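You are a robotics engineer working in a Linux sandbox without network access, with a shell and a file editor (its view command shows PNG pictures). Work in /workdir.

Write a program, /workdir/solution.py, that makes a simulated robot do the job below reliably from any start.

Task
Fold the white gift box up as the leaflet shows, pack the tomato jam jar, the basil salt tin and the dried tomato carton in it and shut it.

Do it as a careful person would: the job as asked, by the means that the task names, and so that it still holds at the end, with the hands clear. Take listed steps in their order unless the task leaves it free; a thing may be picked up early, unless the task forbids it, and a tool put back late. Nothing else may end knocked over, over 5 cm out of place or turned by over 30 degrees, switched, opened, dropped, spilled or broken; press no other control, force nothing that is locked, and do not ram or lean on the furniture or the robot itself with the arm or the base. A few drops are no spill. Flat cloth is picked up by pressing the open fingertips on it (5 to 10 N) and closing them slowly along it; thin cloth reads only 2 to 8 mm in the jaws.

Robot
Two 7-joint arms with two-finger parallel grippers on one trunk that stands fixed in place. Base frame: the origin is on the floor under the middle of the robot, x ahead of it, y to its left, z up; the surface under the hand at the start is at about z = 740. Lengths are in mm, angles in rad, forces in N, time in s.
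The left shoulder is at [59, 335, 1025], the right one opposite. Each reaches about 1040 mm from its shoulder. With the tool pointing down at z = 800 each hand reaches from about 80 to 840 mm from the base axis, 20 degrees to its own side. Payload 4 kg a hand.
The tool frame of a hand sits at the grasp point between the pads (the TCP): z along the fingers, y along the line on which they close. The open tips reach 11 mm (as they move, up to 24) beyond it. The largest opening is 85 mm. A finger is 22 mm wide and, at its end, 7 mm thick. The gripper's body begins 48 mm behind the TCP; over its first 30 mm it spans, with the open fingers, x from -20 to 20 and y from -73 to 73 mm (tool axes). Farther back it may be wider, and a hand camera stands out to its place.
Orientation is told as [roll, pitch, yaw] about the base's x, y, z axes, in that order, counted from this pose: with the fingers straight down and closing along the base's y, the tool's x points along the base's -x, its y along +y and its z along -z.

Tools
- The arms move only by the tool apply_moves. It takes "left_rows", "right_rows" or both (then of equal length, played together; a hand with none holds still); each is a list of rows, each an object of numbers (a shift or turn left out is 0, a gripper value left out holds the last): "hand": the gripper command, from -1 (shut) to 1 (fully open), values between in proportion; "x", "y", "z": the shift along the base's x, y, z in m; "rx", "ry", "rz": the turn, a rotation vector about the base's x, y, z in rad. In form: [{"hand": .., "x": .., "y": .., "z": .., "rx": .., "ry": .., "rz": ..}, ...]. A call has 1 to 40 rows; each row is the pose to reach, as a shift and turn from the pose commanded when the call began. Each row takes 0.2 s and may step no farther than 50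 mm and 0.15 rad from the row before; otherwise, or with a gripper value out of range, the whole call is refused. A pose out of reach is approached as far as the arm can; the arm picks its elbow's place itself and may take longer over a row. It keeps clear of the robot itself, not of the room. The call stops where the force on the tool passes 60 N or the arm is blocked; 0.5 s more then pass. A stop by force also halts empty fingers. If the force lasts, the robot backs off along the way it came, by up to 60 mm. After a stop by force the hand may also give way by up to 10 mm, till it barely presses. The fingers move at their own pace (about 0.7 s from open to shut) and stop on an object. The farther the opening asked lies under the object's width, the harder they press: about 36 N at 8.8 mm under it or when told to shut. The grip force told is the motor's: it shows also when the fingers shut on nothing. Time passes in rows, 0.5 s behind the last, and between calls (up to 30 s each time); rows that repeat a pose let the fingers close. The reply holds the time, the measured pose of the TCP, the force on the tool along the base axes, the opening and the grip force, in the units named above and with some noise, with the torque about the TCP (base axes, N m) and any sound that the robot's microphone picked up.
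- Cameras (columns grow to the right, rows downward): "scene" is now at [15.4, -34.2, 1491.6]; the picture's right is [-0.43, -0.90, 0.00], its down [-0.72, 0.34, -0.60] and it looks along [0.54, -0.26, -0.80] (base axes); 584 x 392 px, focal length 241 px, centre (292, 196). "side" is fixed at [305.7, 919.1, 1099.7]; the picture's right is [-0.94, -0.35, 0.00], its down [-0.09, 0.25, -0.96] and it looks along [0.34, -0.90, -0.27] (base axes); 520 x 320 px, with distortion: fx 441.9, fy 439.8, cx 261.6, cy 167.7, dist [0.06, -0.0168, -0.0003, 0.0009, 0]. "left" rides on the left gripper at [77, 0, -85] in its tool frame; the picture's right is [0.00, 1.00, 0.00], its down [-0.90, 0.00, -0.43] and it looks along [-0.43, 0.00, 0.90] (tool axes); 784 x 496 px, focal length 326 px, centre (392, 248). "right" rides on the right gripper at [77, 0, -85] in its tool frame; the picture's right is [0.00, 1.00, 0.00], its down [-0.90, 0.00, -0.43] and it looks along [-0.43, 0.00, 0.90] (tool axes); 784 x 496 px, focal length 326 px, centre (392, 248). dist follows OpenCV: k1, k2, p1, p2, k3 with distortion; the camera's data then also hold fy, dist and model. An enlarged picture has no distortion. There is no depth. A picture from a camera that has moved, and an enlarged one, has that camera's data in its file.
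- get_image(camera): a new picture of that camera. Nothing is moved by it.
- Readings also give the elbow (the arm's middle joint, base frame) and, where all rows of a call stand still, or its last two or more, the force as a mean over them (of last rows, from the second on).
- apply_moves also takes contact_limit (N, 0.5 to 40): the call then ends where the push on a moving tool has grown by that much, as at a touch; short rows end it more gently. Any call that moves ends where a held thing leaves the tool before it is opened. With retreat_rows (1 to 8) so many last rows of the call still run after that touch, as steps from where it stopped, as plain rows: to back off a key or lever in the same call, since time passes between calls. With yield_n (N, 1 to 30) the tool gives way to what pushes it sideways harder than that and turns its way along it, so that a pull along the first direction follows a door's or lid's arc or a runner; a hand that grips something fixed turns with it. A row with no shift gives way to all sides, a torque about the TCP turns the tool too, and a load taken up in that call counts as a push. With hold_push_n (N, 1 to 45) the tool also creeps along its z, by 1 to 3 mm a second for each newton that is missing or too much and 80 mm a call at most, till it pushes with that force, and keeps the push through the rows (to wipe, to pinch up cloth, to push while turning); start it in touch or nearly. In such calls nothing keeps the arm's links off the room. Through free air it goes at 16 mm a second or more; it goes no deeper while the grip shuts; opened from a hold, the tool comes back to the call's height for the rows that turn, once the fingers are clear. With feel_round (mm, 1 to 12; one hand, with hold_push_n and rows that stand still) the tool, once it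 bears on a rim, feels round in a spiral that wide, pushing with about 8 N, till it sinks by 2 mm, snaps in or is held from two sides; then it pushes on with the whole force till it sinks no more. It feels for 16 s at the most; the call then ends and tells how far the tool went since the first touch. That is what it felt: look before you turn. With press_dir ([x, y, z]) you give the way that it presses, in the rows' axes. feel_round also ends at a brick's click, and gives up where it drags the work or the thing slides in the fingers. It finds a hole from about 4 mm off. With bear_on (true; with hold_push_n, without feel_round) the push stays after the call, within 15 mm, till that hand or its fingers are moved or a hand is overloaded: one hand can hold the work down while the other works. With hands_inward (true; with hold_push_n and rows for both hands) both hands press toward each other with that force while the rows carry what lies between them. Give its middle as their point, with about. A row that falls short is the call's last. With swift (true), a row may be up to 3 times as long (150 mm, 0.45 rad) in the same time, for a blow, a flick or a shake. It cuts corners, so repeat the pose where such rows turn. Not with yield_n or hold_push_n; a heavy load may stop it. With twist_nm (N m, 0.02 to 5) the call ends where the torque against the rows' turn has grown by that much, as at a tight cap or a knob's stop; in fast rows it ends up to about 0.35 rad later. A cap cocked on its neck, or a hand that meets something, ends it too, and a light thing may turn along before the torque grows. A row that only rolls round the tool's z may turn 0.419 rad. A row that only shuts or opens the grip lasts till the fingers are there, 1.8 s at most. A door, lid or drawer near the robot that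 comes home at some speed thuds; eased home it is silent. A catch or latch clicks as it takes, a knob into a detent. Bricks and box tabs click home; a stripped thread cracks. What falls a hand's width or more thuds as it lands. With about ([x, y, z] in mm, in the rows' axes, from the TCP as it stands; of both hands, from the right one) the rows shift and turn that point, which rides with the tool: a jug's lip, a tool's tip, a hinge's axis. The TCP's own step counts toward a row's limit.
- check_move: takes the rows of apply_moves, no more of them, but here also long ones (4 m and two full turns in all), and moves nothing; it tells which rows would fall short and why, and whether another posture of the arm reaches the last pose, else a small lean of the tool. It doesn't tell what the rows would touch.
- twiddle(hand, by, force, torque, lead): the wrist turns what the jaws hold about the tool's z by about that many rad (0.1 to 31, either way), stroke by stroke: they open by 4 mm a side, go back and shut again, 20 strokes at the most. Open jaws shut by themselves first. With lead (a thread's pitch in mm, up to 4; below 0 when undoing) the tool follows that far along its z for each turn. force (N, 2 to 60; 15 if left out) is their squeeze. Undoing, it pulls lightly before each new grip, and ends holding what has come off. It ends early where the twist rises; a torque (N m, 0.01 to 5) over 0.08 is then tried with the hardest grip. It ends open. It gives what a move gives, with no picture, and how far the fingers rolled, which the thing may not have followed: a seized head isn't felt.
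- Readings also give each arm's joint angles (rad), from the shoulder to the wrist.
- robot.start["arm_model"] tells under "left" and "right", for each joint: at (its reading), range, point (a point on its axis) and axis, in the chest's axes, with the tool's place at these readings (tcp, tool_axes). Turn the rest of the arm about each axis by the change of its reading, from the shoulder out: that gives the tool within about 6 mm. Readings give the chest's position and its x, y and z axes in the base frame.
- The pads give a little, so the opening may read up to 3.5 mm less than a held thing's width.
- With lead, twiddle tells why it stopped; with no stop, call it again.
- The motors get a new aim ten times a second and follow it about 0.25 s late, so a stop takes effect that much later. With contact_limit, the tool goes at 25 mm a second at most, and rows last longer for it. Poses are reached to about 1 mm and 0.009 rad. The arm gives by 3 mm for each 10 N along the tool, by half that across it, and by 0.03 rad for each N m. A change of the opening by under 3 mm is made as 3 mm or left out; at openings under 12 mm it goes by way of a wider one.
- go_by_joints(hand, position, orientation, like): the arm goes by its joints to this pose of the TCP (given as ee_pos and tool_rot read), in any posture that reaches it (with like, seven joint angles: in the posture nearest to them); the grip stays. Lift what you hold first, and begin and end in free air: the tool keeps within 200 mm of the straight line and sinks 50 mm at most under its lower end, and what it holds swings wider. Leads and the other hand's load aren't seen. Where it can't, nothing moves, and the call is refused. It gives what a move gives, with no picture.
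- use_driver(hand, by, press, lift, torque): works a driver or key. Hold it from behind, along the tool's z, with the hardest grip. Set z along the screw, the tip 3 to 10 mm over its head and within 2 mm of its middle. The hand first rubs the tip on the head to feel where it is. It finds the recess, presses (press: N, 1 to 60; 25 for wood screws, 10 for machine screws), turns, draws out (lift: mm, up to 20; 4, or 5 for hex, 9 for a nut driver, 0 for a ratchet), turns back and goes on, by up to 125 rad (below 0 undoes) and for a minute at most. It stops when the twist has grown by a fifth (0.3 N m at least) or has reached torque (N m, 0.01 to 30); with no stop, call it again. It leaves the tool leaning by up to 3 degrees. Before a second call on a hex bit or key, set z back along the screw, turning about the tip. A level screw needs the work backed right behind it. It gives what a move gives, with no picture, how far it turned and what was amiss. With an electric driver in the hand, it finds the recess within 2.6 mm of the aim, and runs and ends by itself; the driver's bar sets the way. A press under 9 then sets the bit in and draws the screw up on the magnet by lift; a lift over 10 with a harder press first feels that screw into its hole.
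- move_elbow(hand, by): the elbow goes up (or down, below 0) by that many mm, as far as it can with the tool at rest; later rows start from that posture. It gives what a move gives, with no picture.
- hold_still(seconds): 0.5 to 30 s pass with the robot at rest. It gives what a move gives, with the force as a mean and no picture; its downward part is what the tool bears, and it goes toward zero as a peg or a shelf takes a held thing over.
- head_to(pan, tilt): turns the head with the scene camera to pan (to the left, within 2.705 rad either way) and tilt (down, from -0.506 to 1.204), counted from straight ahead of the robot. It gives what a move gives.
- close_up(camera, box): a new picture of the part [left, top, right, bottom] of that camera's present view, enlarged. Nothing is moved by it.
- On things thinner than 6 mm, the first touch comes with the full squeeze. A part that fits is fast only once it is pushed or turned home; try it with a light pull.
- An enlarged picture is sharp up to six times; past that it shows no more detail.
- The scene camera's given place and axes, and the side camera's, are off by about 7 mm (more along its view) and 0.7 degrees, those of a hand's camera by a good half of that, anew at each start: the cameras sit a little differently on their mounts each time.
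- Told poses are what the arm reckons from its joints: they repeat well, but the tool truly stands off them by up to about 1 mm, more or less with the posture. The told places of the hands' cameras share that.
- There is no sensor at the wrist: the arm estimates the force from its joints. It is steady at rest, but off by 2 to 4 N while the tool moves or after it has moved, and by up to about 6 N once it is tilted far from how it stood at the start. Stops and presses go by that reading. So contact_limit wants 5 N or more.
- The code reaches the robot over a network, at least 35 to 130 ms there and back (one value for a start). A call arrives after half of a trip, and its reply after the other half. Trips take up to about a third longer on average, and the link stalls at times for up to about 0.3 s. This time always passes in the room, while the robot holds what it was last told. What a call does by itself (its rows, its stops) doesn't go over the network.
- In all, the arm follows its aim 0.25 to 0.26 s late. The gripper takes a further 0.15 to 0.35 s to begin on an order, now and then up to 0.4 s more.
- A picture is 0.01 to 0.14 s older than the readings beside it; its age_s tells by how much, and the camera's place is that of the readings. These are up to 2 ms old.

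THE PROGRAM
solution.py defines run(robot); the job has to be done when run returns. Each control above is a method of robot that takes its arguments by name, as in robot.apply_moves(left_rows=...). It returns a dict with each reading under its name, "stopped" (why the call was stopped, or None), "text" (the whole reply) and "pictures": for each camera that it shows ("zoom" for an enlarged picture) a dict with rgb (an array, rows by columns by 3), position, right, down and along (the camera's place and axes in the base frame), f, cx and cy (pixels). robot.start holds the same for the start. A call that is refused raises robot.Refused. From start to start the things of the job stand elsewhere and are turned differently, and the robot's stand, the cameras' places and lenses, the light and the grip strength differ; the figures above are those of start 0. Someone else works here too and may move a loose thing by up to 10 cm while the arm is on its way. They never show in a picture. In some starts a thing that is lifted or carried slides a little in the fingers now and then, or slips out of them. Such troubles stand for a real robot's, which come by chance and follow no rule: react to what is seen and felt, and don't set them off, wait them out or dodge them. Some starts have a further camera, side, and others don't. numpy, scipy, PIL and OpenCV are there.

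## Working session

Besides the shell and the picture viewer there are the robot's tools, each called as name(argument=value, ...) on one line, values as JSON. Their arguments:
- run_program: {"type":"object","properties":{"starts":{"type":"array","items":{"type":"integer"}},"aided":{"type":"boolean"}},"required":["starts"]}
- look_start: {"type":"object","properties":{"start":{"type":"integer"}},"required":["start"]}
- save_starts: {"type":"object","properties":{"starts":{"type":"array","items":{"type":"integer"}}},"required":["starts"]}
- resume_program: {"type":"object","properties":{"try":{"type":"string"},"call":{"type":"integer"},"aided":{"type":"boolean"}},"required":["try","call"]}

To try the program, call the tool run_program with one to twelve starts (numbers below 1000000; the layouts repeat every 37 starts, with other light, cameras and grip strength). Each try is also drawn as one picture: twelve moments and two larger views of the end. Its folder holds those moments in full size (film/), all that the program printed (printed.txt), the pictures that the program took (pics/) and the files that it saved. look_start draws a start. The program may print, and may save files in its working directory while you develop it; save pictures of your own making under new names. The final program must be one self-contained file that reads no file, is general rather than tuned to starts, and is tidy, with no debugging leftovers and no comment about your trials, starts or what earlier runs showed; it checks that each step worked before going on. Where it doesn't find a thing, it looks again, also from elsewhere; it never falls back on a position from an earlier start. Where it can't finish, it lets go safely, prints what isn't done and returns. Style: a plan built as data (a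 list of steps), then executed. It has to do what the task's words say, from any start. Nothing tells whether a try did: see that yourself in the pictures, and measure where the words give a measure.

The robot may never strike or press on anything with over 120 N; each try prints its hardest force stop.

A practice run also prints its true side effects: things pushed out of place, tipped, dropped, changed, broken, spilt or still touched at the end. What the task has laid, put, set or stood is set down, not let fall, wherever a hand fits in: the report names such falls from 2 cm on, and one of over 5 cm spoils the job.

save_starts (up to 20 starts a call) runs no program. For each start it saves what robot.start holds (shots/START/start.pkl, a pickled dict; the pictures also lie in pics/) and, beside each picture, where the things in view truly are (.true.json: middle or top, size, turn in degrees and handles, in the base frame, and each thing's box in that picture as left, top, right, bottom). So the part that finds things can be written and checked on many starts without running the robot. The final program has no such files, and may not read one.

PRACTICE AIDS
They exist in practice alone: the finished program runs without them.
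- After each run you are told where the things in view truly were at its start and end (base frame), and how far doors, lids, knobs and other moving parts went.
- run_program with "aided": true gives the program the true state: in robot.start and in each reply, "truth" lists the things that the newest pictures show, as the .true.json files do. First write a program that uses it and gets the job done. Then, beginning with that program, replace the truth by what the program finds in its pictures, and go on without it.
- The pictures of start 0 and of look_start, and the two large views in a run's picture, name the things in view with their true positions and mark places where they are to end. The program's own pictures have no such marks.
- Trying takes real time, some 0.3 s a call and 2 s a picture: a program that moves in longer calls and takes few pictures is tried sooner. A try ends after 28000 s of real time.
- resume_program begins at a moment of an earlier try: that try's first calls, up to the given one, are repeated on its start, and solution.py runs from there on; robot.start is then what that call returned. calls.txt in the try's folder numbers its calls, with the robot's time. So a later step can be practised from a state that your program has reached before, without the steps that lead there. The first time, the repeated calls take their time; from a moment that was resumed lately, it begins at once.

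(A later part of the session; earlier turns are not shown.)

View /tmp/m_scene.png

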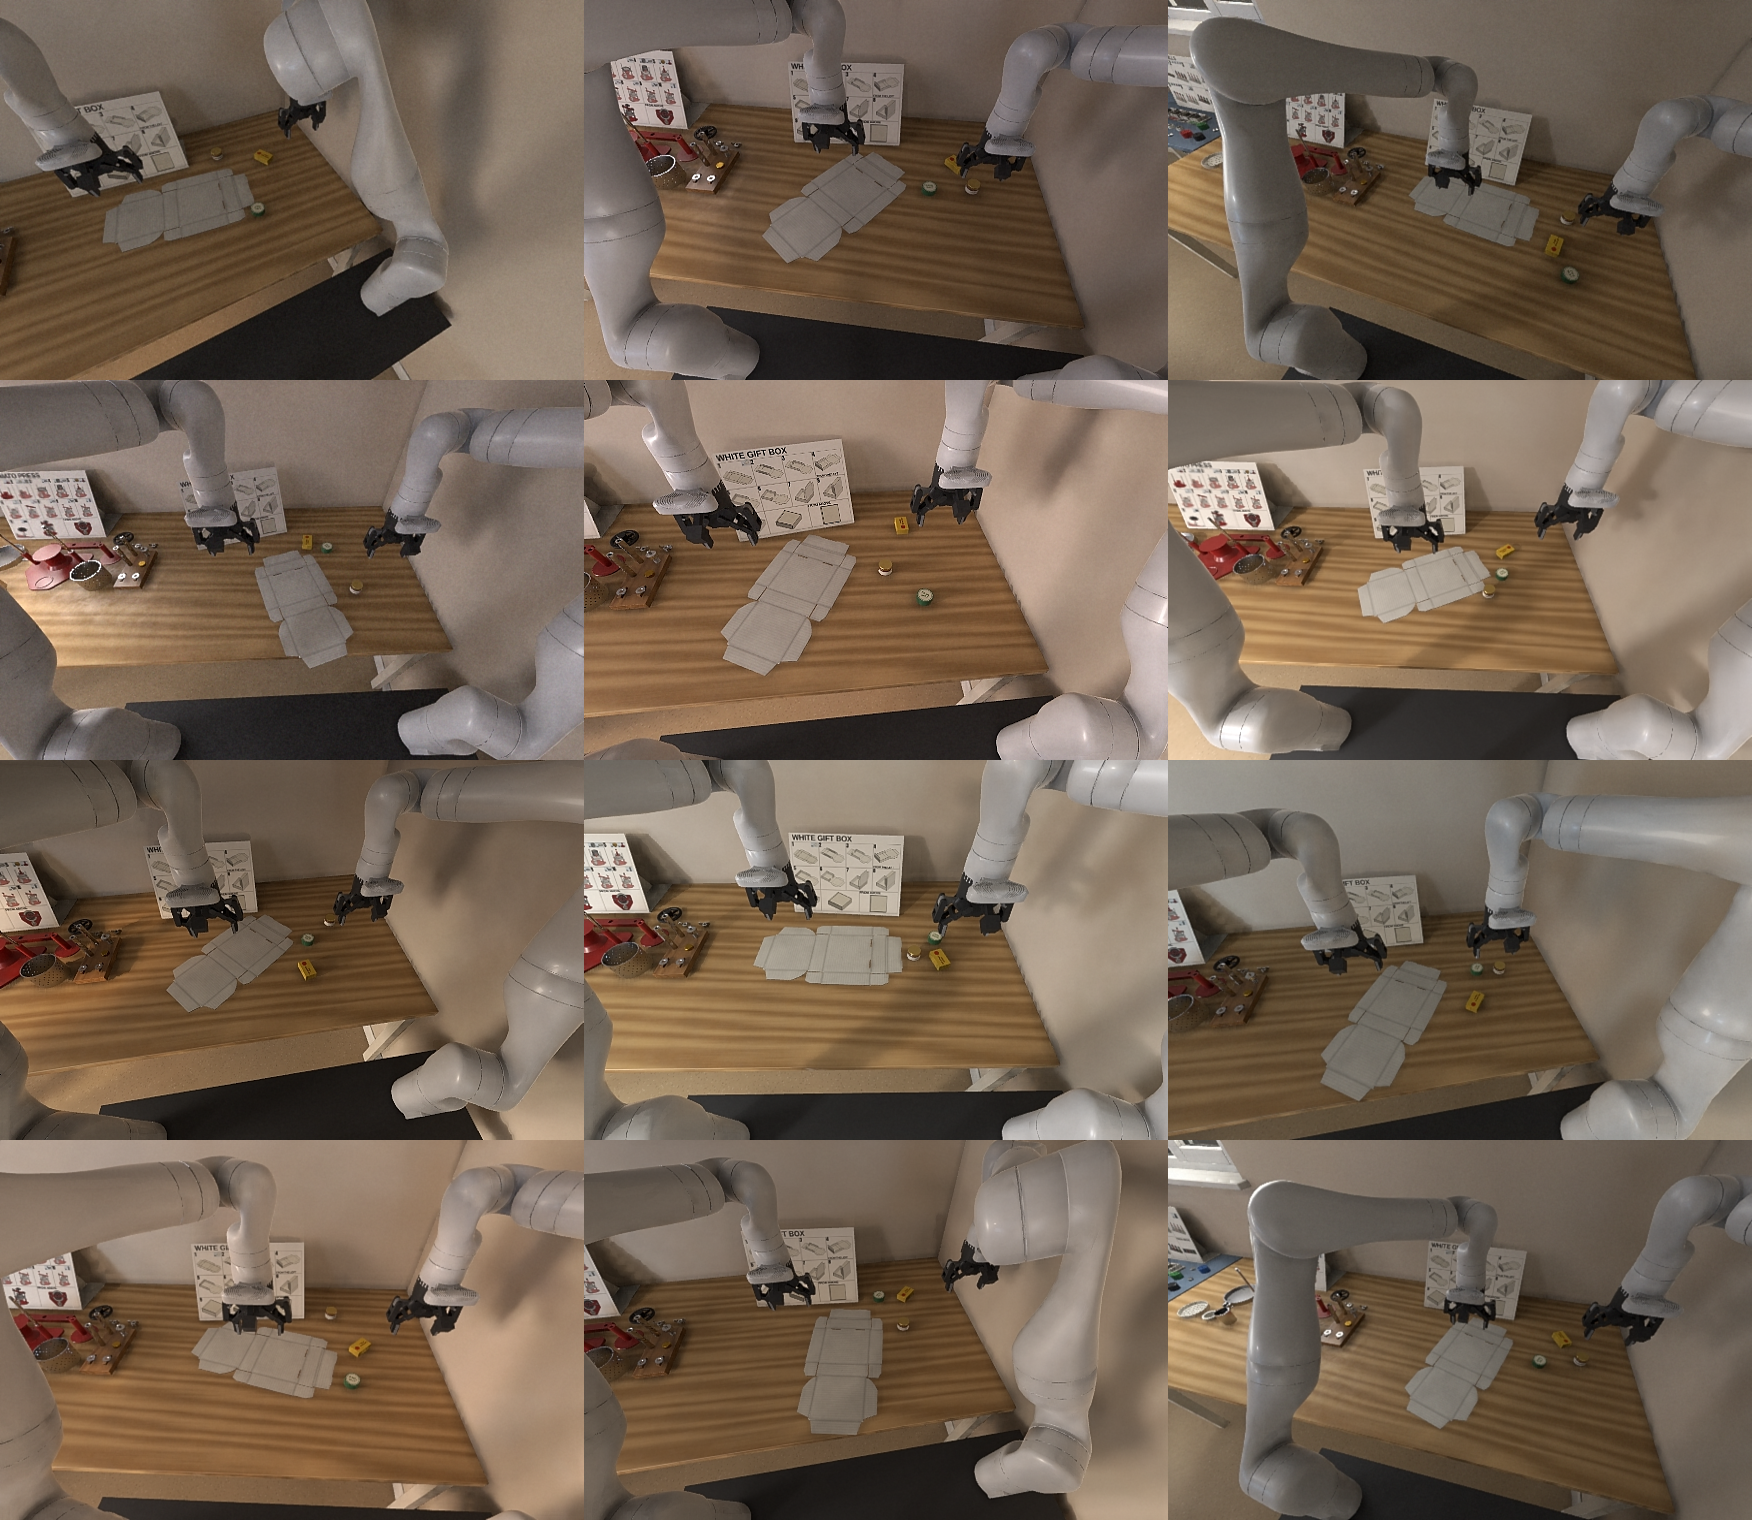

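```bash
cd /workdir; cat > solution.py <<'E'
import numpy as np
from PIL import Image
def run(robot):
    s=robot.start
    print([k for k in dir(robot) if not k.startswith('_')])
    rows=[dict(y=0.04*i,x=-0.01*i) for i in range(1,6)]
    r=robot.apply_moves(left_rows=rows)
    print(r['text']); print(r.keys(), r['pictures'].keys())
    r=robot.close_up(camera='scene',box=[198,66,326,162])
    r=robot.close_up(camera='scene',box=[200,80,262,124])
    r=robot.close_up(camera='scene',box=[258,80,320,124])
    r=robot.close_up(camera='scene',box=[200,112,262,160])
    r=robot.close_up(camera='scene',box=[258,112,320,160])
    print(r['text']); print({k:(v.shape if hasattr(v,'shape') else v) for k,v in r['pictures']['zoom'].items()})
    r=robot.close_up(camera='scene',box=[165,155,335,250])
    r=robot.go_by_joints(hand='left',position=[720,110,980],orientation=[0,-0.7,0])
    print(r['text'])
    r=robot.get_image(camera='left')
    r=robot.get_image(camera='side')
    import json
    print(json.dumps(r.get('truth')))
E
```

```text
(no output)
```

run_program(starts=[7], aided=true)

```text
start 7: the program ran to its end; ended at 8 s after 10 calls; force stops 0; side effects: none; picture: runs/003_start7/film.png
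truly, at the start (base frame, mm): white gift box middle [620.0, 88.0, 741.0], turned -2.0 degrees; tomato jam jar middle [600.0, -136.0, 759.0], turned -37.0 degrees; white gift box inside top [620.0, 90.0, 743.0], turned -2.0 degrees; basil salt tin middle [678.0, -221.0, 753.0], turned 57.0 degrees; dried tomato carton middle [577.0, -222.0, 753.0], turned -161.0 degrees; white gift box left back ear middle [514.0, 198.0, 741.0], turned to 0.0 degrees (shut 90.0, open 0.0); white gift box left lid wing middle [528.0, 302.0, 741.0], turned to 0.0 degrees (shut 90.0, open 0.0); white gift box left side middle [509.0, 93.0, 741.0], turned to 0.0 degrees (shut 90.0, open 0.0); white gift box back wall middle [624.0, 194.0, 741.0], turned to -0.0 degrees (shut 90.0, open 0.0); white gift box lid middle [628.0, 295.0, 741.0], turned to 0.0 degrees (shut 90.0, open 0.0); white gift box left front ear middle [504.0, -14.0, 741.0], turned to -0.0 degrees (shut 90.0, open 0.0); white gift box lid flap middle [633.0, 390.0, 741.0], turned to 0.0 degrees (shut 90.0, open 0.0); white gift box right back ear middle [734.0, 189.0, 741.0], turned to 0.0 degrees (shut 90.0, open 0.0); white gift box right lid wing middle [729.0, 293.0, 741.0], turned to 0.0 degrees (shut 90.0, open 0.0); white gift box front wall middle [615.0, -17.0, 741.0], turned to -0.0 degrees (shut 90.0, open 0.0); white gift box right side middle [730.0, 84.0, 741.0], turned to 0.0 degrees (shut 90.0, open 0.0)
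truly, at the end (base frame, mm): white gift box middle [620.0, 88.0, 741.0], turned -2.0 degrees; tomato jam jar middle [600.0, -136.0, 759.0], turned -37.0 degrees; white gift box inside top [620.0, 90.0, 743.0], turned -2.0 degrees; basil salt tin middle [678.0, -221.0, 753.0], turned 57.0 degrees; dried tomato carton middle [577.0, -222.0, 753.0], turned -161.0 degrees; white gift box right side middle [730.0, 84.0, 741.0], turned to 0.0 degrees (shut 90.0, open 0.0); box leaflet middle [921.0, 103.0, 873.0], turned -94.0 degrees; white gift box right back ear middle [734.0, 189.0, 741.0], turned to 0.0 degrees (shut 90.0, open 0.0); white gift box back wall middle [624.0, 194.0, 741.0], turned to -0.0 degrees (shut 90.0, open 0.0); white gift box right front ear middle [725.0, -24.0, 741.0], turned to -0.0 degrees (shut 90.0, open 0.0); white gift box front wall middle [615.0, -17.0, 741.0], turned to -0.0 degrees (shut 90.0, open 0.0); white gift box right lid wing middle [729.0, 293.0, 741.0], turned to 0.0 degrees (shut 90.0, open 0.0); white gift box wall top middle [614.0, -45.0, 741.0], turned to -0.0 degrees (shut 90.0, open 0.0); white gift box lid middle [628.0, 295.0, 741.0], turned to 0.0 degrees (shut 90.0, open 0.0); white gift box inner wall middle [613.0, -72.0, 741.0], turned to 0.0 degrees (shut 90.0, open 0.0); white gift box left side middle [509.0, 93.0, 741.0], turned to 0.0 degrees (shut 90.0, open 0.0)
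truly, parts that move: white gift box left back ear turns from 90 (shut) to 0 (open) degrees: 0 at the start, 0 to 0 on the way, 0 at the end; white gift box left lid wing turns from 90 (shut) to 0 (open) degrees: 0 at the start, 0 to 0 on the way, 0 at the end; white gift box left side turns from 90 (shut) to 0 (open) degrees: 0 at the start, 0 to 0 on the way, 0 at the end; white gift box back wall turns from 90 (shut) to 0 (open) degrees: -0 at the start, -0 to -0 on the way, -0 at the end; white gift box lid turns from 90 (shut) to 0 (open) degrees: 0 at the start, 0 to 0 on the way, 0 at the end; white gift box left front ear turns from 90 (shut) to 0 (open) degrees: -0 at the start, -0 to -0 on the way, -0 at the end; white gift box lid flap turns from 90 (shut) to 0 (open) degrees: 0 at the start, 0 to 0 on the way, 0 at the end; white gift box right back ear turns from 90 (shut) to 0 (open) degrees: 0 at the start, 0 to 0 on the way, 0 at the end
 743.0], "size": [146.0, 126.0], "yaw": -2.0}, {"name": "basil salt tin", "centre": [678.0, -221.0, 753.0], "size": [51.0, 51.0, 26.0], "yaw": 57.0, "tilt": 0, "foot_top_z": [740.0, 766.0]}, {"name": "dried tomato carton", "centre": [577.0, -222.0, 753.0], "size": [70.0, 42.0, 26.0], "yaw": -161.0, "tilt": 0, "foot_top_z": [740.0, 766.0]}, {"name": "white gift box right side", "centre": [730.0, 84.0, 741.0], "moves": "turns", "axis": [-0.04, -1.0, 0.0], "pivot": [706.0, 85.0, 741.0], "now": 0.0, "shut_open": [90.0, 0.0]}, {"name": "box leaflet", "centre": [921.0, 103.0, 873.0], "size": [420.0, 193.0, 265.0], "yaw": -94.0, "tilt": 0, "foot_top_z": [740.0, 1005.0]}, {"name": "white gift box right back ear", "centre": [734.0, 189.0, 741.0], "handles": [[731.0, 209.0, 741.0]], "moves": "turns", "axis": [1.0, -0.04, 0.0], "pivot":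 [734.0, 162.0, 741.0], "now": 0.0, "shut_open": [90.0, 0.0]}, {"name": "white gift box back wall", "centre": [624.0, 194.0, 741.0], "moves": "turns", "axis": [1.0, -0.04, 0.0], "pivot": [623.0, 170.0, 741.0], "now": -0.0, "shut_open": [90.0, 0.0]}, {"name": "white gift box right front ear", "centre": [725.0, -24.0, 741.0], "handles": [[720.0, -46.0, 741.0]], "moves": "turns", "axis": [-1.0, 0.04, 0.0], "pivot": [727.0, 6.0, 741.0], "now": -0.0, "shut_open": [90.0, 0.0]}, {"name": "white gift box front wall", "centre": [615.0, -17.0, 741.0], "moves": "turns", "axis": [-1.0, 0.04, 0.0], "pivot": [616.0, 7.0, 741.0], "now": -0.0, "shut_open": [90.0, 0.0]}, {"name": "white gift box right lid wing", "centre": [729.0, 293.0, 741.0], "handles": [[743.0, 304.0, 741.0]], "moves": "turns", "axis": [-0.04, -1.0, 0.0], "pivot": [710.0, 291.0, 741.0], "now": 0.0, "shut_open": [90.0, 0.0]}, {"name": "white gift box wall top", "centre": [614.0, -45.0, 741.0], "moves": "turns", "axis": [-1.0, 0.04, 0.0], "pivot": [614.0, -41.0, 741.0], "now": -0.0, "shut_open": [90.0, 0.0]}, {"name": "white gift box lid", "centre": [628.0, 295.0, 741.0], "moves": "turns", "axis": [1.0, -0.04, 0.0], "pivot": [625.0, 218.0, 741.0], "now": 0.0, "shut_open": [90.0, 0.0]}, {"name": "white gift box inner wall", "centre": [613.0, -72.0, 741.0], "handles": [[612.0, -87.0, 741.0]], "moves": "turns", "axis": [-1.0, 0.04, 0.0], "pivot": [614.0, -48.0, 741.0], "now": 0.0, "shut_open": [90.0, 0.0]}, {"name": "white gift box left side", "centre": [509.0, 93.0, 741.0], "moves": "turns", "axis": [0.04, 1.0, 0.0], "pivot": [533.0, 92.0, 741.0], "now": 0.0, "shut_open": [90.0, 0.0]}]
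```

```bash
cd /workdir; ls -R runs/003_start7; cut -c1-400 runs/003_start7/printed.txt | head -70; cat runs/003_start7/calls.txt
```

```text
runs/003_start7:
calls.txt
film
film.png
pics
printed.txt
solution.py

runs/003_start7/film:
00_0s.png
01_0s.png
02_0s.png
03_8s.png
04_8s.png
05_8s.png
06_8s.png
07_8s.png
08_8s.png
09_8s.png
10_8s.png
11_8s.png

runs/003_start7/pics:
000_left.json
000_left.png
000_right.json
000_right.png
000_scene.json
000_scene.png
000_side.json
000_side.png
002_zoom.json
002_zoom.png
003_zoom.json
003_zoom.png
004_zoom.json
004_zoom.png
005_zoom.json
005_zoom.png
006_zoom.json
006_zoom.png
007_zoom.json
007_zoom.png
010_left.json
010_left.png
011_side.json
011_side.png
['Refused', 'start']
time_s: 2.3
left_ee_pos: [454.3, 402.7, 1042.8]
left_tool_rot: [0.0, -0.002, 0.0]
left_contact_force: [-0.4, 0.7, 0.9]
left_ft_torque: [0.23, -0.05, -0.12]
left_opening: 85.2
left_gripper_force: 0.0
left_joint angles: [-0.815, 0.346, -0.867, 1.58, 0.269, 1.339, 3.056]
left_elbow: [149.0, 436.1, 1421.9]
right_ee_pos: [418.0, -191.6, 1072.5]
right_tool_rot: [0.0, 0.0, 0.0]
right_contact_force: [0.2, 0.0, -1.0]
right_ft_torque: [-0.02, 0.05, 0.01]
right_opening: 85.2
right_gripper_force: 0.0
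right_joint angles: [-0.382, 0.318, -1.014, 1.552, 0.271, 1.424, 2.492]
right_elbow: [174.0, -385.1, 1426.2]
left joints allow a turn about the tool's z of: [0.873, -6.283]
chest position: [0.0, 0.1, 1024.8]
chest axes: [[1.0, 0.0, 0.0], [0.0, 1.0, 0.0], [0.0, 0.0, 1.0]]
head pan, tilt: [-0.003, 0.899]
dict_keys(['stopped', 'text', 'time_s', 'left_ee_pos', 'left_tool_rot', 'left_contact_force', 'left_ft_torque', 'left_opening', 'left_gripper_force', 'left_joint angles', 'left_elbow', 'right_ee_pos', 'right_tool_rot', 'right_contact_force', 'right_ft_torque', 'right_opening', 'right_gripper_force', 'right_joint angles', 'right_elbow', "left joints allow a turn about the tool's z of", 'chest posit
8.17 times; it has an f, cx and cy of its own
{'position': (3,), 'right': (3,), 'down': (3,), 'along': (3,), 'f': 2207.1, 'cx': 316.5, 'cy': 686.0, 'age_s': 0.031, 'rgb': (392, 584, 3)}
time_s: 7.5
left_ee_pos: [720.5, 110.6, 980.6]
left_tool_rot: [0.004, -0.698, -0.002]
left_contact_force: [0.6, 2.7, 1.3]
left_ft_torque: [0.14, 0.27, 0.0]
left_opening: 85.2
left_gripper_force: 0.1
left_joint angles: [0.225, 0.634, -0.361, 1.475, 0.967, 0.616, 2.0]
left_elbow: [302.0, 280.0, 1365.1]
right_ee_pos: [418.0, -191.5, 1072.5]
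right_tool_rot: [0.0, 0.0, 0.0]
right_contact_force: [-0.8, -0.3, -0.6]
right_ft_torque: [0.03, -0.1, 0.04]
right_opening: 85.2
right_gripper_force: 0.0
right_joint angles: [-0.382, 0.318, -1.014, 1.55, 0.271, 1.424, 2.492]
right_elbow: [174.0, -385.1, 1426.2]
chest position: [0.0, 0.1, 1024.8]
chest axes: [[1.0, 0.0, 0.0], [0.0, 1.0, 0.0], [0.0, 0.0, 1.0]]
head pan, tilt: [-0.003, 0.899]
[{"name": "white gift box", "centre": [620.0, 88.0, 741.0], "size": [173.0, 163.0, 3.0], "yaw": -2.0, "tilt": 0, "foot_top_z": [740.0, 743.0]}, {"name": "tomato jam jar", "centre": [600.0, -136.0, 759.0], "size": [43.0, 43.0, 39.0], "yaw": -37.0, "tilt": 0, "foot_top_z": [740.0, 779.0]}, {"name": "white gift box inside", "top": [620.0, 90.0, 743.0], "size": [146.0, 126.0], "yaw": -2.0}, {"name": "
1 2.3 s apply_moves
2 2.4 s close_up
3 2.5 s close_up
4 2.6 s close_up
5 2.8 s close_up
6 2.9 s close_up
7 3.0 s close_up
8 7.5 s go_by_joints
9 7.6 s get_image
10 7.8 s get_image
```

```bash
cd /workdir/runs/003_start7/pics; python3 -c "
from PIL import Image
W=Image.new('RGB',(1752,1176))
for i,n in enumerate([3,4,5,6]):
    W.paste(Image.open(f'00{n}_zoom.png').resize((876,588),Image.LANCZOS),((i%2)*876,(i//2)*588))
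W.save('/tmp/a.png')
Image.open('010_left.png').rotate(180).resize((1568,992),Image.LANCZOS).save('/tmp/b.png')
Image.open('007_zoom.png').resize((1168,784),Image.LANCZOS).save('/tmp/c.png')
"
```

```text
(no output)
```

View /tmp/a.png

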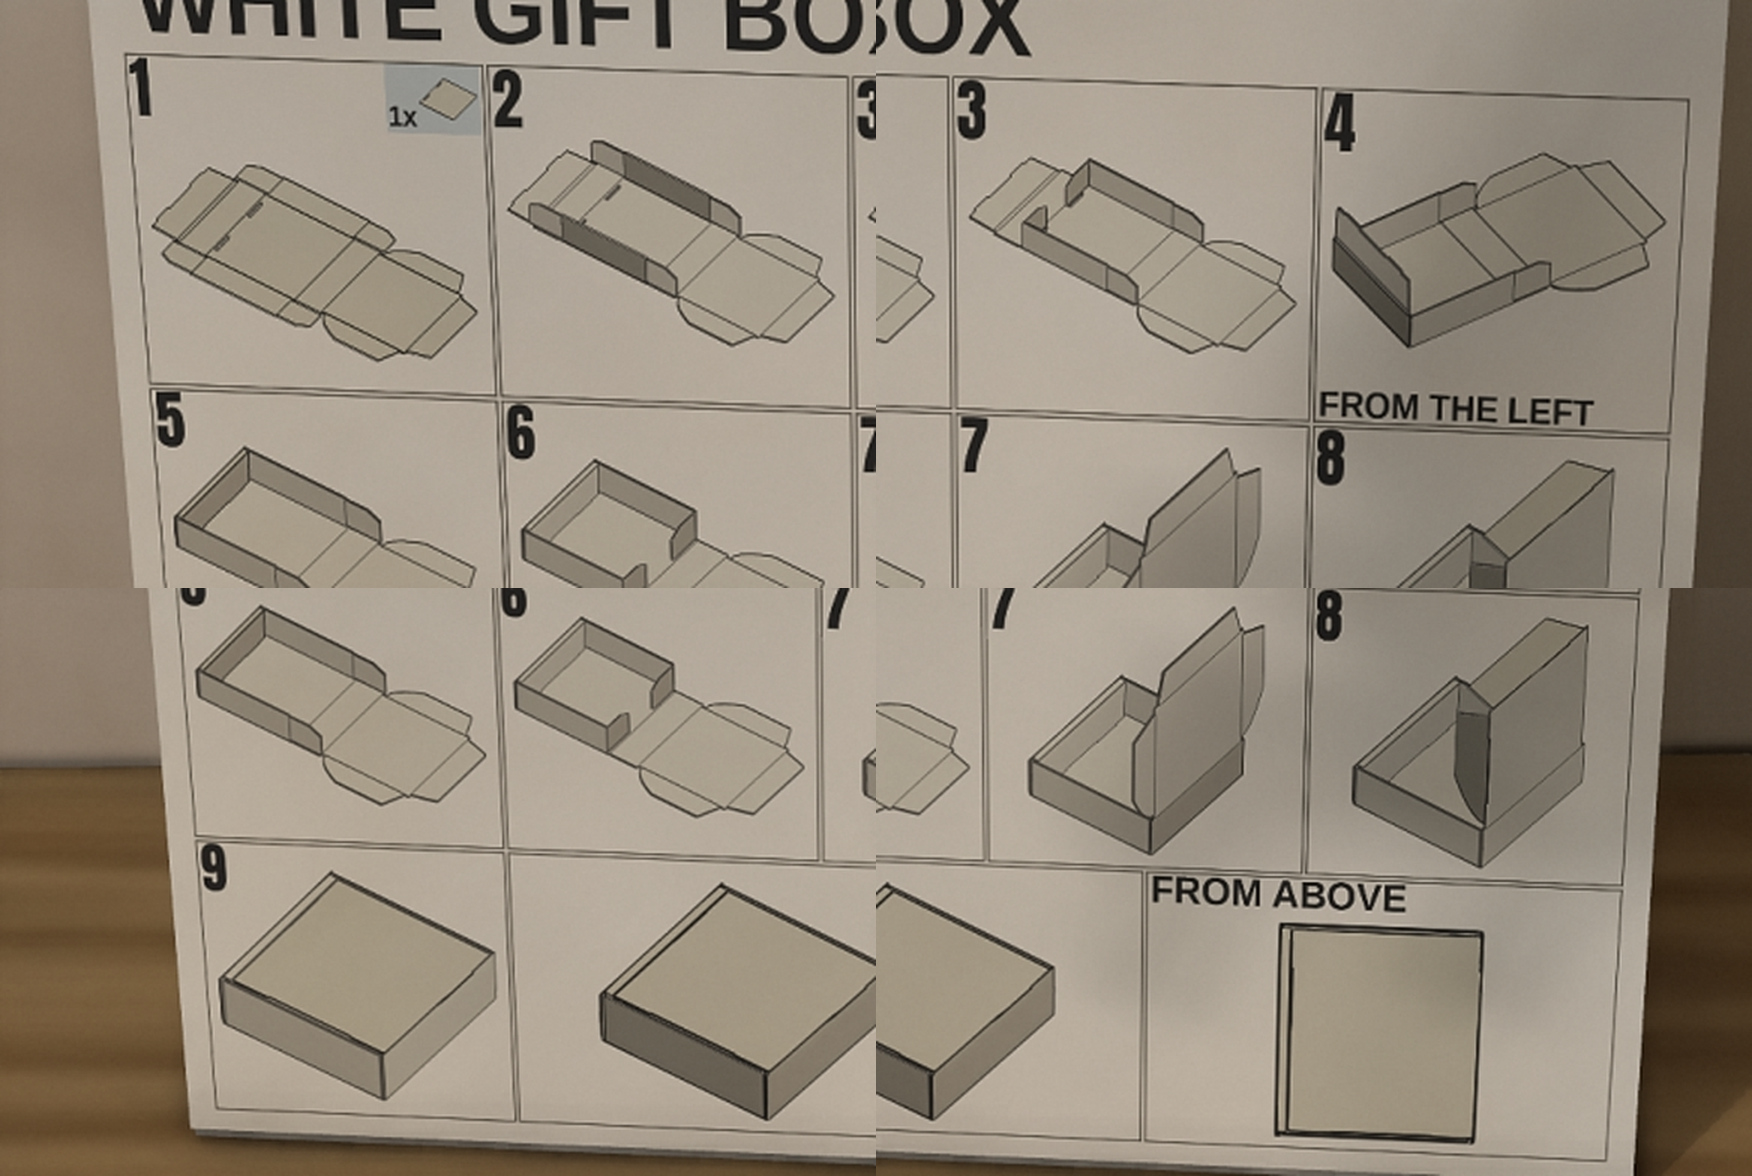

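View /tmp/b.png

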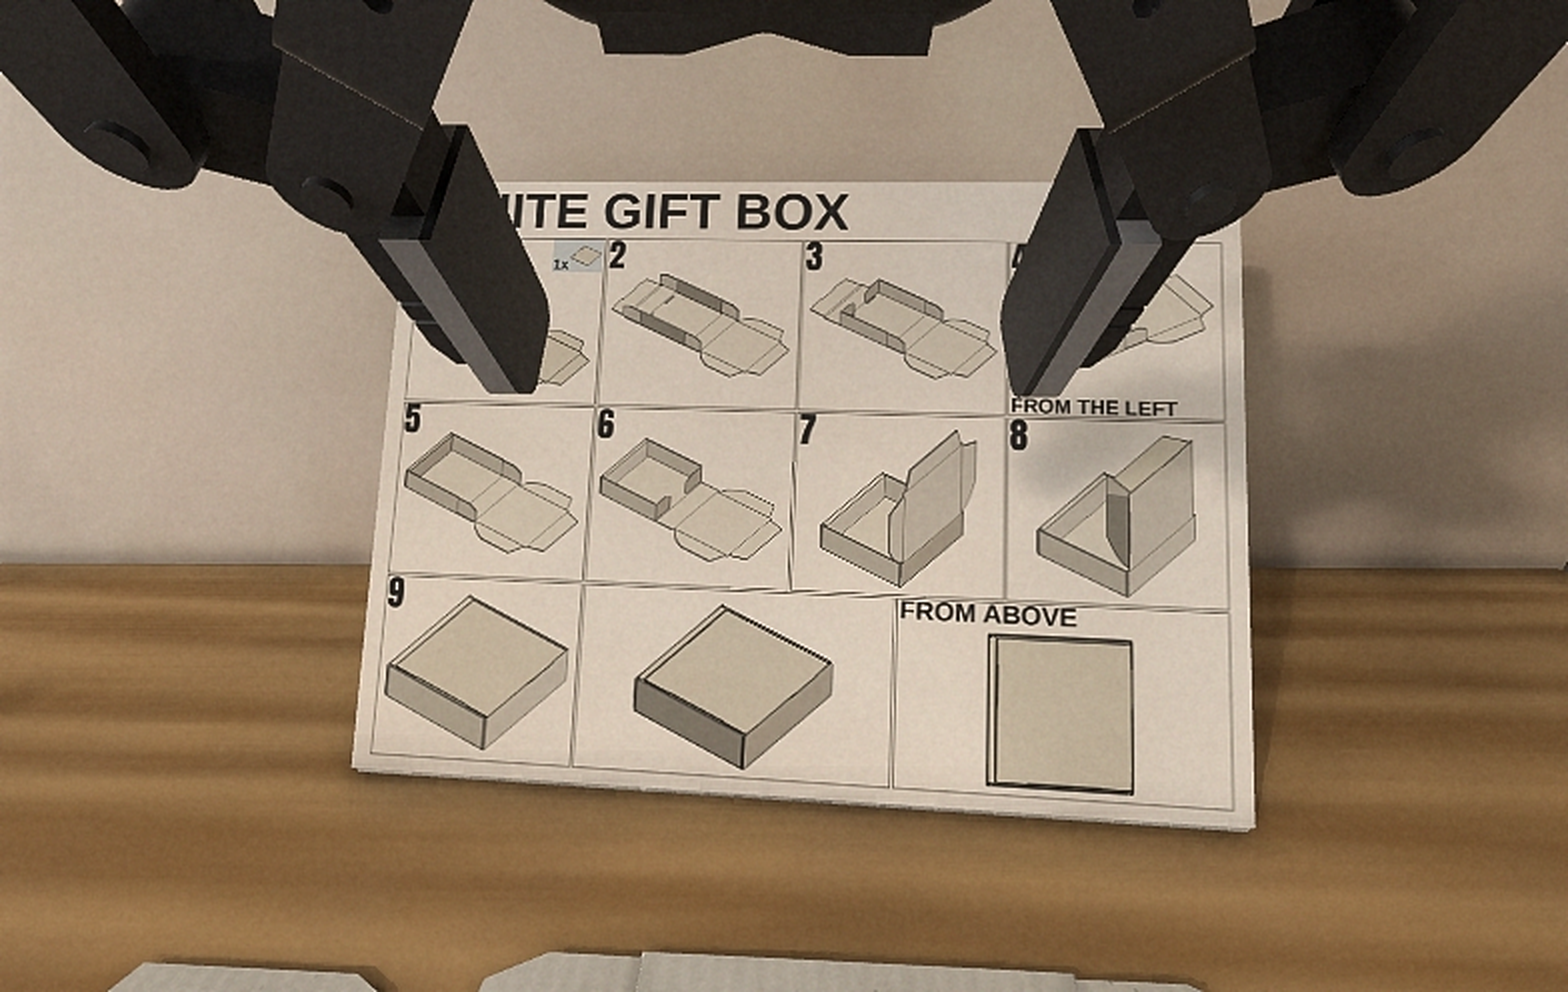

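View /tmp/c.png

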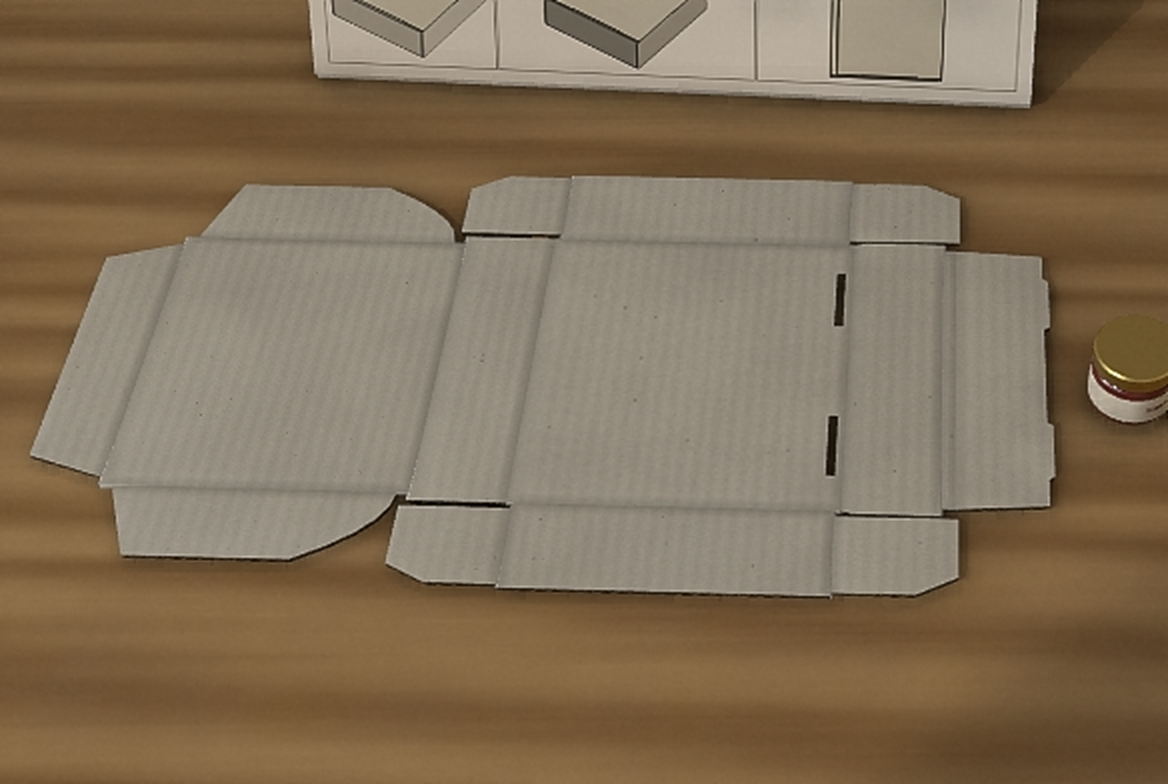

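```bash
cd /workdir; cat > geo.py <<'E'
import json,pickle,glob,numpy as np,collections
acc=collections.defaultdict(list)
for s in range(27):
    T={}
    for c in ['scene','left','right','side']:
        for t in json.load(open(f'shots/{s}/pics/000_{c}.true.json'))['things']: T[t['name']]=t
    b=np.array(T['white gift box']['centre'])
    ds=[]
    for n,sg in (('lid flap',1),('lid',1),('inner wall',-1),('wall top',-1),('back wall',1),('front wall',-1)):
        t=T.get('white gift box '+n)
        if t:
            for p in [t['centre'],t['pivot']]+t.get('handles',[]):
                d=(np.array(p)-b)[:2]*sg; ds.append(d*np.linalg.norm(d))
    v=np.sum(ds,0); v/=np.linalg.norm(v); u=np.array([v[1],-v[0]])
    for n,t in T.items():
        if 'pivot' in t:
            for k,p in [('c',t['centre']),('p',t['pivot'])]+[('h',h) for h in t.get('handles',[])]:
                d=np.array(p)-b; acc[(n[15:],k)].append([d[:2]@u,d[:2]@v,p[2]])
    t=T['white gift box inside']; d=np.array(t['top'])-b; acc[('inside','c')].append([d[:2]@u,d[:2]@v,0])
    others={n:(t['centre'],t.get('yaw'),t.get('size')) for n,t in T.items() if not n.startswith('white') and n not in('tomato jam jar','basil salt tin','dried tomato carton')}
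    if others: print(s,others)
for k in sorted(acc): print(k,np.round(np.mean(acc[k],0),1),np.round(np.std(acc[k],0),1),len(acc[k]))
E
python3 geo.py; python3 -c "
import numpy,scipy,cv2,PIL;print(numpy.__version__,scipy.__version__,cv2.__version__,PIL.__version__)
import importlib
for m in ['matplotlib','numba','skimage']:
    try: importlib.import_module(m); print(m,'ok')
    except Exception as e: print(m,'no')
"; which gcc g++ cc
```

```text
('back wall', 'c') [-1.000e-01  1.056e+02  7.410e+02] [0.5 0.4 0. ] 27
('back wall', 'p') [-1.00e-01  8.14e+01  7.41e+02] [0.4 0.4 0. ] 27
('front wall', 'c') [-1.000e-01 -1.059e+02  7.410e+02] [0.4 0.4 0. ] 23
('front wall', 'p') [-3.00e-01 -8.17e+01  7.41e+02] [0.4 0.3 0. ] 23
('inner wall', 'c') [-1.000e-01 -1.603e+02  7.410e+02] [0.4 0.3 0. ] 11
('inner wall', 'h') [ 1.000e-01 -1.758e+02  7.410e+02] [0.3 0.4 0. ] 11
('inner wall', 'p') [-1.000e-01 -1.365e+02  7.410e+02] [0.3 0.4 0. ] 11
('inside', 'c') [-0.1  1.5  0. ] [0.4 0.5 0. ] 27
('left back ear', 'c') [-110.6  105.   741. ] [0.4 0.4 0. ] 27
('left back ear', 'h') [-100.9  125.6  741. ] [0.4 0.3 0. ] 27
('left back ear', 'p') [-111.3   78.1  741. ] [0.4 0.4 0. ] 27
('left front ear', 'c') [-110.6 -107.6  741. ] [0.5 0.4 0. ] 21
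('left front ear', 'h') [-100.9 -130.3  741. ] [0.5 0.6 0. ] 21
('left front ear', 'p') [-111.3  -78.4  741. ] [0.4 0.4 0. ] 21
('left lid wing', 'c') [-100.6  209.2  741. ] [0.4 0.4 0. ] 25
('left lid wing', 'h') [-114.1  220.3  741. ] [0.4 0.3 0. ] 25
('left lid wing', 'p') [-82.1 206.2 741. ] [0.5 0.4 0. ] 25
('left side', 'c') [-1.107e+02 -1.000e-01  7.410e+02] [0.4 0.4 0. ] 26
('left side', 'p') [-8.66e+01 -2.00e-01  7.41e+02] [0.4 0.4 0. ] 26
('lid', 'c') [-1.000e-01  2.062e+02  7.410e+02] [0.3 0.4 0. ] 24
('lid', 'p') [-1.000e-01  1.294e+02  7.410e+02] [0.3 0.4 0. ] 24
('lid flap', 'c') [1.000e-01 3.021e+02 7.410e+02] [0.3 0.3 0. ] 17
('lid flap', 'h') [ -0.  314.5 741. ] [0.2 0.4 0. ] 17
('lid flap', 'p') [  0.  282.6 741. ] [0.3 0.4 0. ] 17
('right back ear', 'c') [110.3 105.1 741. ] [0.4 0.4 0. ] 26
('right back ear', 'h') [106.2 125.6 741. ] [0.4 0.3 0. ] 26
('right back ear', 'p') [111.1  78.2 741. ] [0.4 0.4 0. ] 26
('right front ear', 'c') [ 110.6 -107.8  741. ] [0.4 0.4 0. ] 11
('right front ear', 'h') [ 106.2 -130.6  741. ] [0.3 0.3 0. ] 11
('right front ear', 'p') [111.3 -78.3 741. ] [0.4 0.4 0. ] 11
('right lid wing', 'c') [100.4 209.2 741. ] [0.4 0.3 0. ] 19
('right lid wing', 'h') [114.  220.3 741. ] [0.4 0.4 0. ] 19
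('right lid wing', 'p') [ 81.8 206.3 741. ] [0.4 0.4 0. ] 19
('right side', 'c') [ 1.106e+02 -1.000e-01  7.410e+02] [0.4 0.4 0. ] 26
('right side', 'p') [ 8.63e+01 -2.00e-01  7.41e+02] [0.4 0.4 0. ] 26
('wall top', 'c') [-1.000e-01 -1.333e+02  7.410e+02] [0.4 0.4 0. ] 13
('wall top', 'p') [-1.000e-01 -1.297e+02  7.410e+02] [0.4 0.3 0. ] 13
2.3.5 1.16.1 4.12.0 12.3.0
matplotlib no
numba no
skimage nowhich: no gcc in (/usr/local/sbin:/usr/local/bin:/usr/sbin:/usr/bin:/sbin:/bin)
which: no g++ in (/usr/local/sbin:/usr/local/bin:/usr/sbin:/usr/bin:/sbin:/bin)
which: no cc in (/usr/local/sbin:/usr/local/bin:/usr/sbin:/usr/bin:/sbin:/bin)
```

View /workdir/runs/003_start7/film.png

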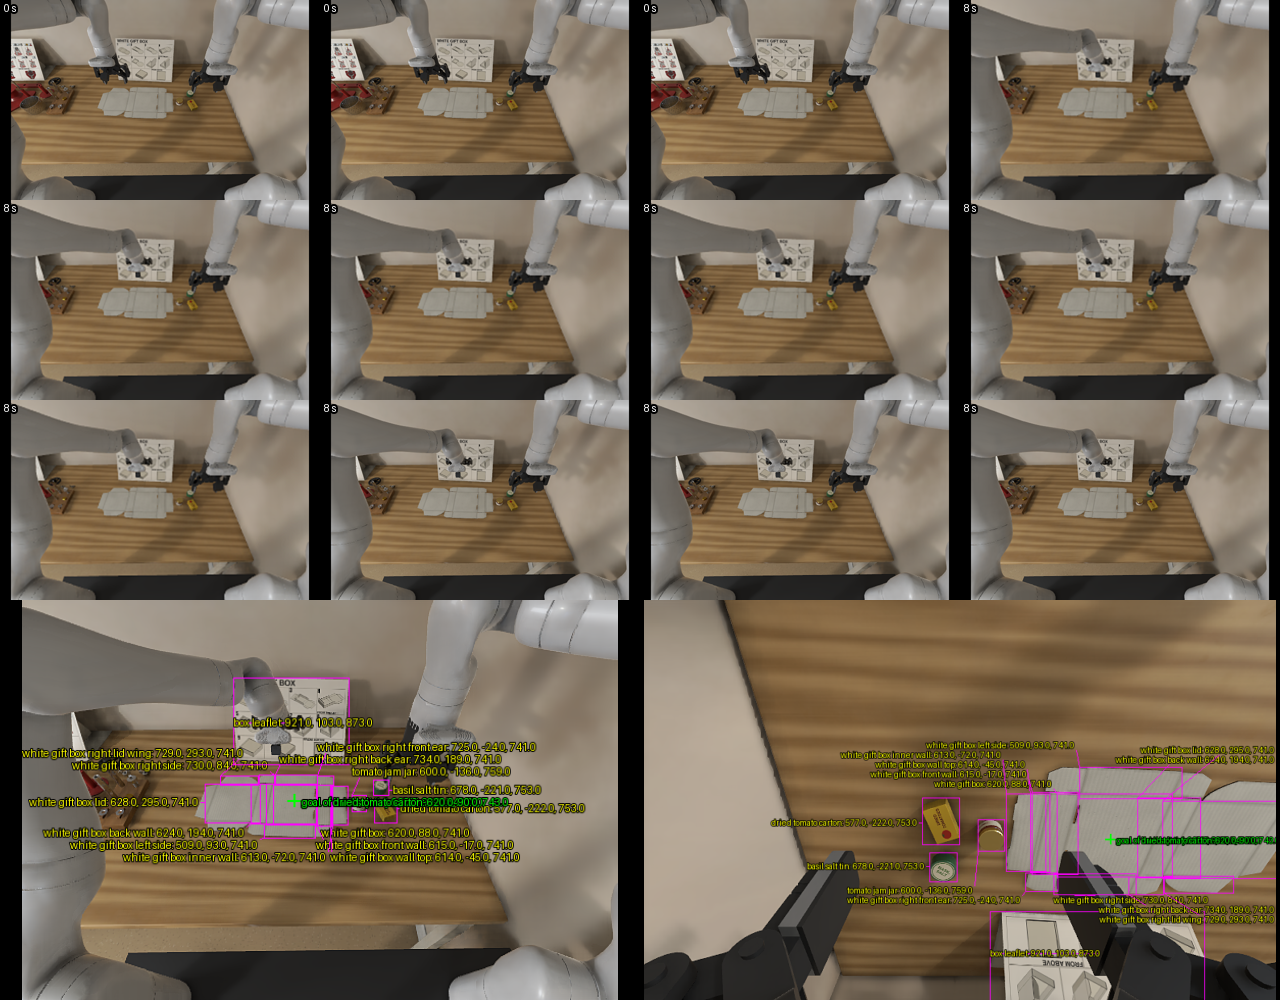

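```bash
cd /workdir; cat > rect.py <<'E'
import json,numpy as np,cv2,sys
from PIL import Image
def load(p):
    c=json.load(open(p+'.json')); c['rgb']=np.array(Image.open(p+'.png').convert('RGB')); return c
def proj(c,P):
    d=P-np.array(c['position']); z=d@np.array(c['along'])
    return np.stack([c['cx']+c['f']*(d@np.array(c['right']))/z, c['cy']+c['f']*(d@np.array(c['down']))/z],-1)
def rectify(c,o,yaw,ur,vr,sc,z=743):
    u=np.array([np.cos(yaw),np.sin(yaw),0]); v=np.array([-np.sin(yaw),np.cos(yaw),0])
    U,V=np.meshgrid(np.arange(ur[0],ur[1],1/sc),np.arange(vr[0],vr[1],1/sc),indexing='ij')
    P=np.array([o[0],o[1],z])+U[...,None]*u+V[...,None]*v
    q=proj(c,P).astype(np.float32)-0.5
    return cv2.remap(c['rgb'],q[...,0],q[...,1],cv2.INTER_CUBIC)
if __name__=='__main__':
    c=load('runs/003_start7/pics/007_zoom')
    im=rectify(c,(620,88),np.radians(-2.3),(-160,160),(-210,350),3)
    g=im.astype(float); sat=(g.max(2)-g.min(2))/g.max(2)
    m=((sat<0.3)&(g.max(2)>80)).astype(np.uint8)
    cs,h=cv2.findContours(m,cv2.RETR_CCOMP,cv2.CHAIN_APPROX_NONE)
    for k in cs:
        if cv2.contourArea(k)>300:
            a=cv2.approxPolyDP(k,2.5,True)[:,0]/3+[-210,-160]
            print([(round(float(p[1]),1),round(float(p[0]),1)) for p in a])
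    for x in range(-200,350,50): cv2.line(im,((x+210)*3,0),((x+210)*3,20),(255,0,0)); cv2.putText(im,str(x),((x+210)*3,35),0,.5,(255,255,0))
    for x in range(-150,160,50): cv2.line(im,(0,(x+160)*3),(20,(x+160)*3),(255,0,0)); cv2.putText(im,str(x),(25,(x+160)*3),0,.5,(255,255,0))
    Image.fromarray(im).save('/tmp/a.png')
E
python3 rect.py
```

```text
[(-33.7, -210.0), (-18.7, -210.0), (-12.3, -205.0), (-1.7, -202.7), (-19.7, -200.7), (-27.0, -203.3)]
[(-89.0, -179.7), (-74.7, -179.7), (-71.7, -182.7), (-41.3, -182.7), (-38.7, -179.7), (19.7, -179.0), (23.0, -182.3), (53.0, -182.0), (57.0, -178.7), (70.3, -178.7), (72.3, -159.0), (73.0, -128.3), (77.3, -126.0), (78.0, -117.3), (77.3, -87.0), (75.7, -79.3), (76.7, -75.3), (78.7, -76.0), (79.7, -135.0), (111.7, -134.3), (121.0, -116.3), (121.0, -76.3), (123.0, -73.7), (122.3, 67.3), (121.7, 81.3), (119.7, 82.3), (120.3, 114.7), (110.0, 135.3), (78.0, 135.7), (78.0, 82.3), (76.0, 81.7), (74.3, 84.7), (75.3, 88.7), (74.7, 132.3), (70.0, 132.7), (69.3, 134.3), (71.0, 138.3), (79.3, 140.3), (85.0, 144.3), (93.3, 153.3), (108.7, 180.7), (108.7, 260.7), (106.3, 262.7), (69.0, 277.3), (68.7, 283.7), (63.0, 285.3), (52.0, 323.0), (-76.3, 323.3), (-79.0, 318.7), (-88.3, 285.7), (-89.7, 284.3), (-93.0, 284.3), (-95.7, 282.0), (-95.7, 277.0), (-133.0, 261.0), (-132.7, 181.0), (-124.3, 165.0), (-116.3, 153.0), (-108.7, 144.7), (-100.3, 139.3), (-94.7, 138.0), (-93.7, 133.3), (-97.3, 132.0), (-96.7, 84.3), (-98.3, 81.0), (-100.0, 81.3), (-100.0, 135.3), (-133.0, 135.0), (-142.7, 115.3), (-142.3, 81.7), (-144.7, 80.7), (-143.3, -75.7), (-144.7, -76.7), (-141.7, -77.3), (-141.3, -115.3), (-131.0, -135.7), (-99.3, -135.7), (-98.3, -134.7), (-99.0, -77.0), (-97.3, -76.3), (-96.3, -79.3), (-97.3, -84.0), (-97.0, -126.3), (-96.3, -127.7),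 (-93.0, -128.3)]
[(19.0, -70.7), (20.0, -69.7), (53.7, -69.7), (55.3, -71.0), (55.3, -74.0), (20.3, -75.0)]
[(-75.3, -71.0), (-39.7, -70.0), (-38.7, -73.3), (-39.3, -74.7), (-75.0, -75.0)]/workdir/rect.py:17: RuntimeWarning: invalid value encountered in divide
  g=im.astype(float); sat=(g.max(2)-g.min(2))/g.max(2)
```

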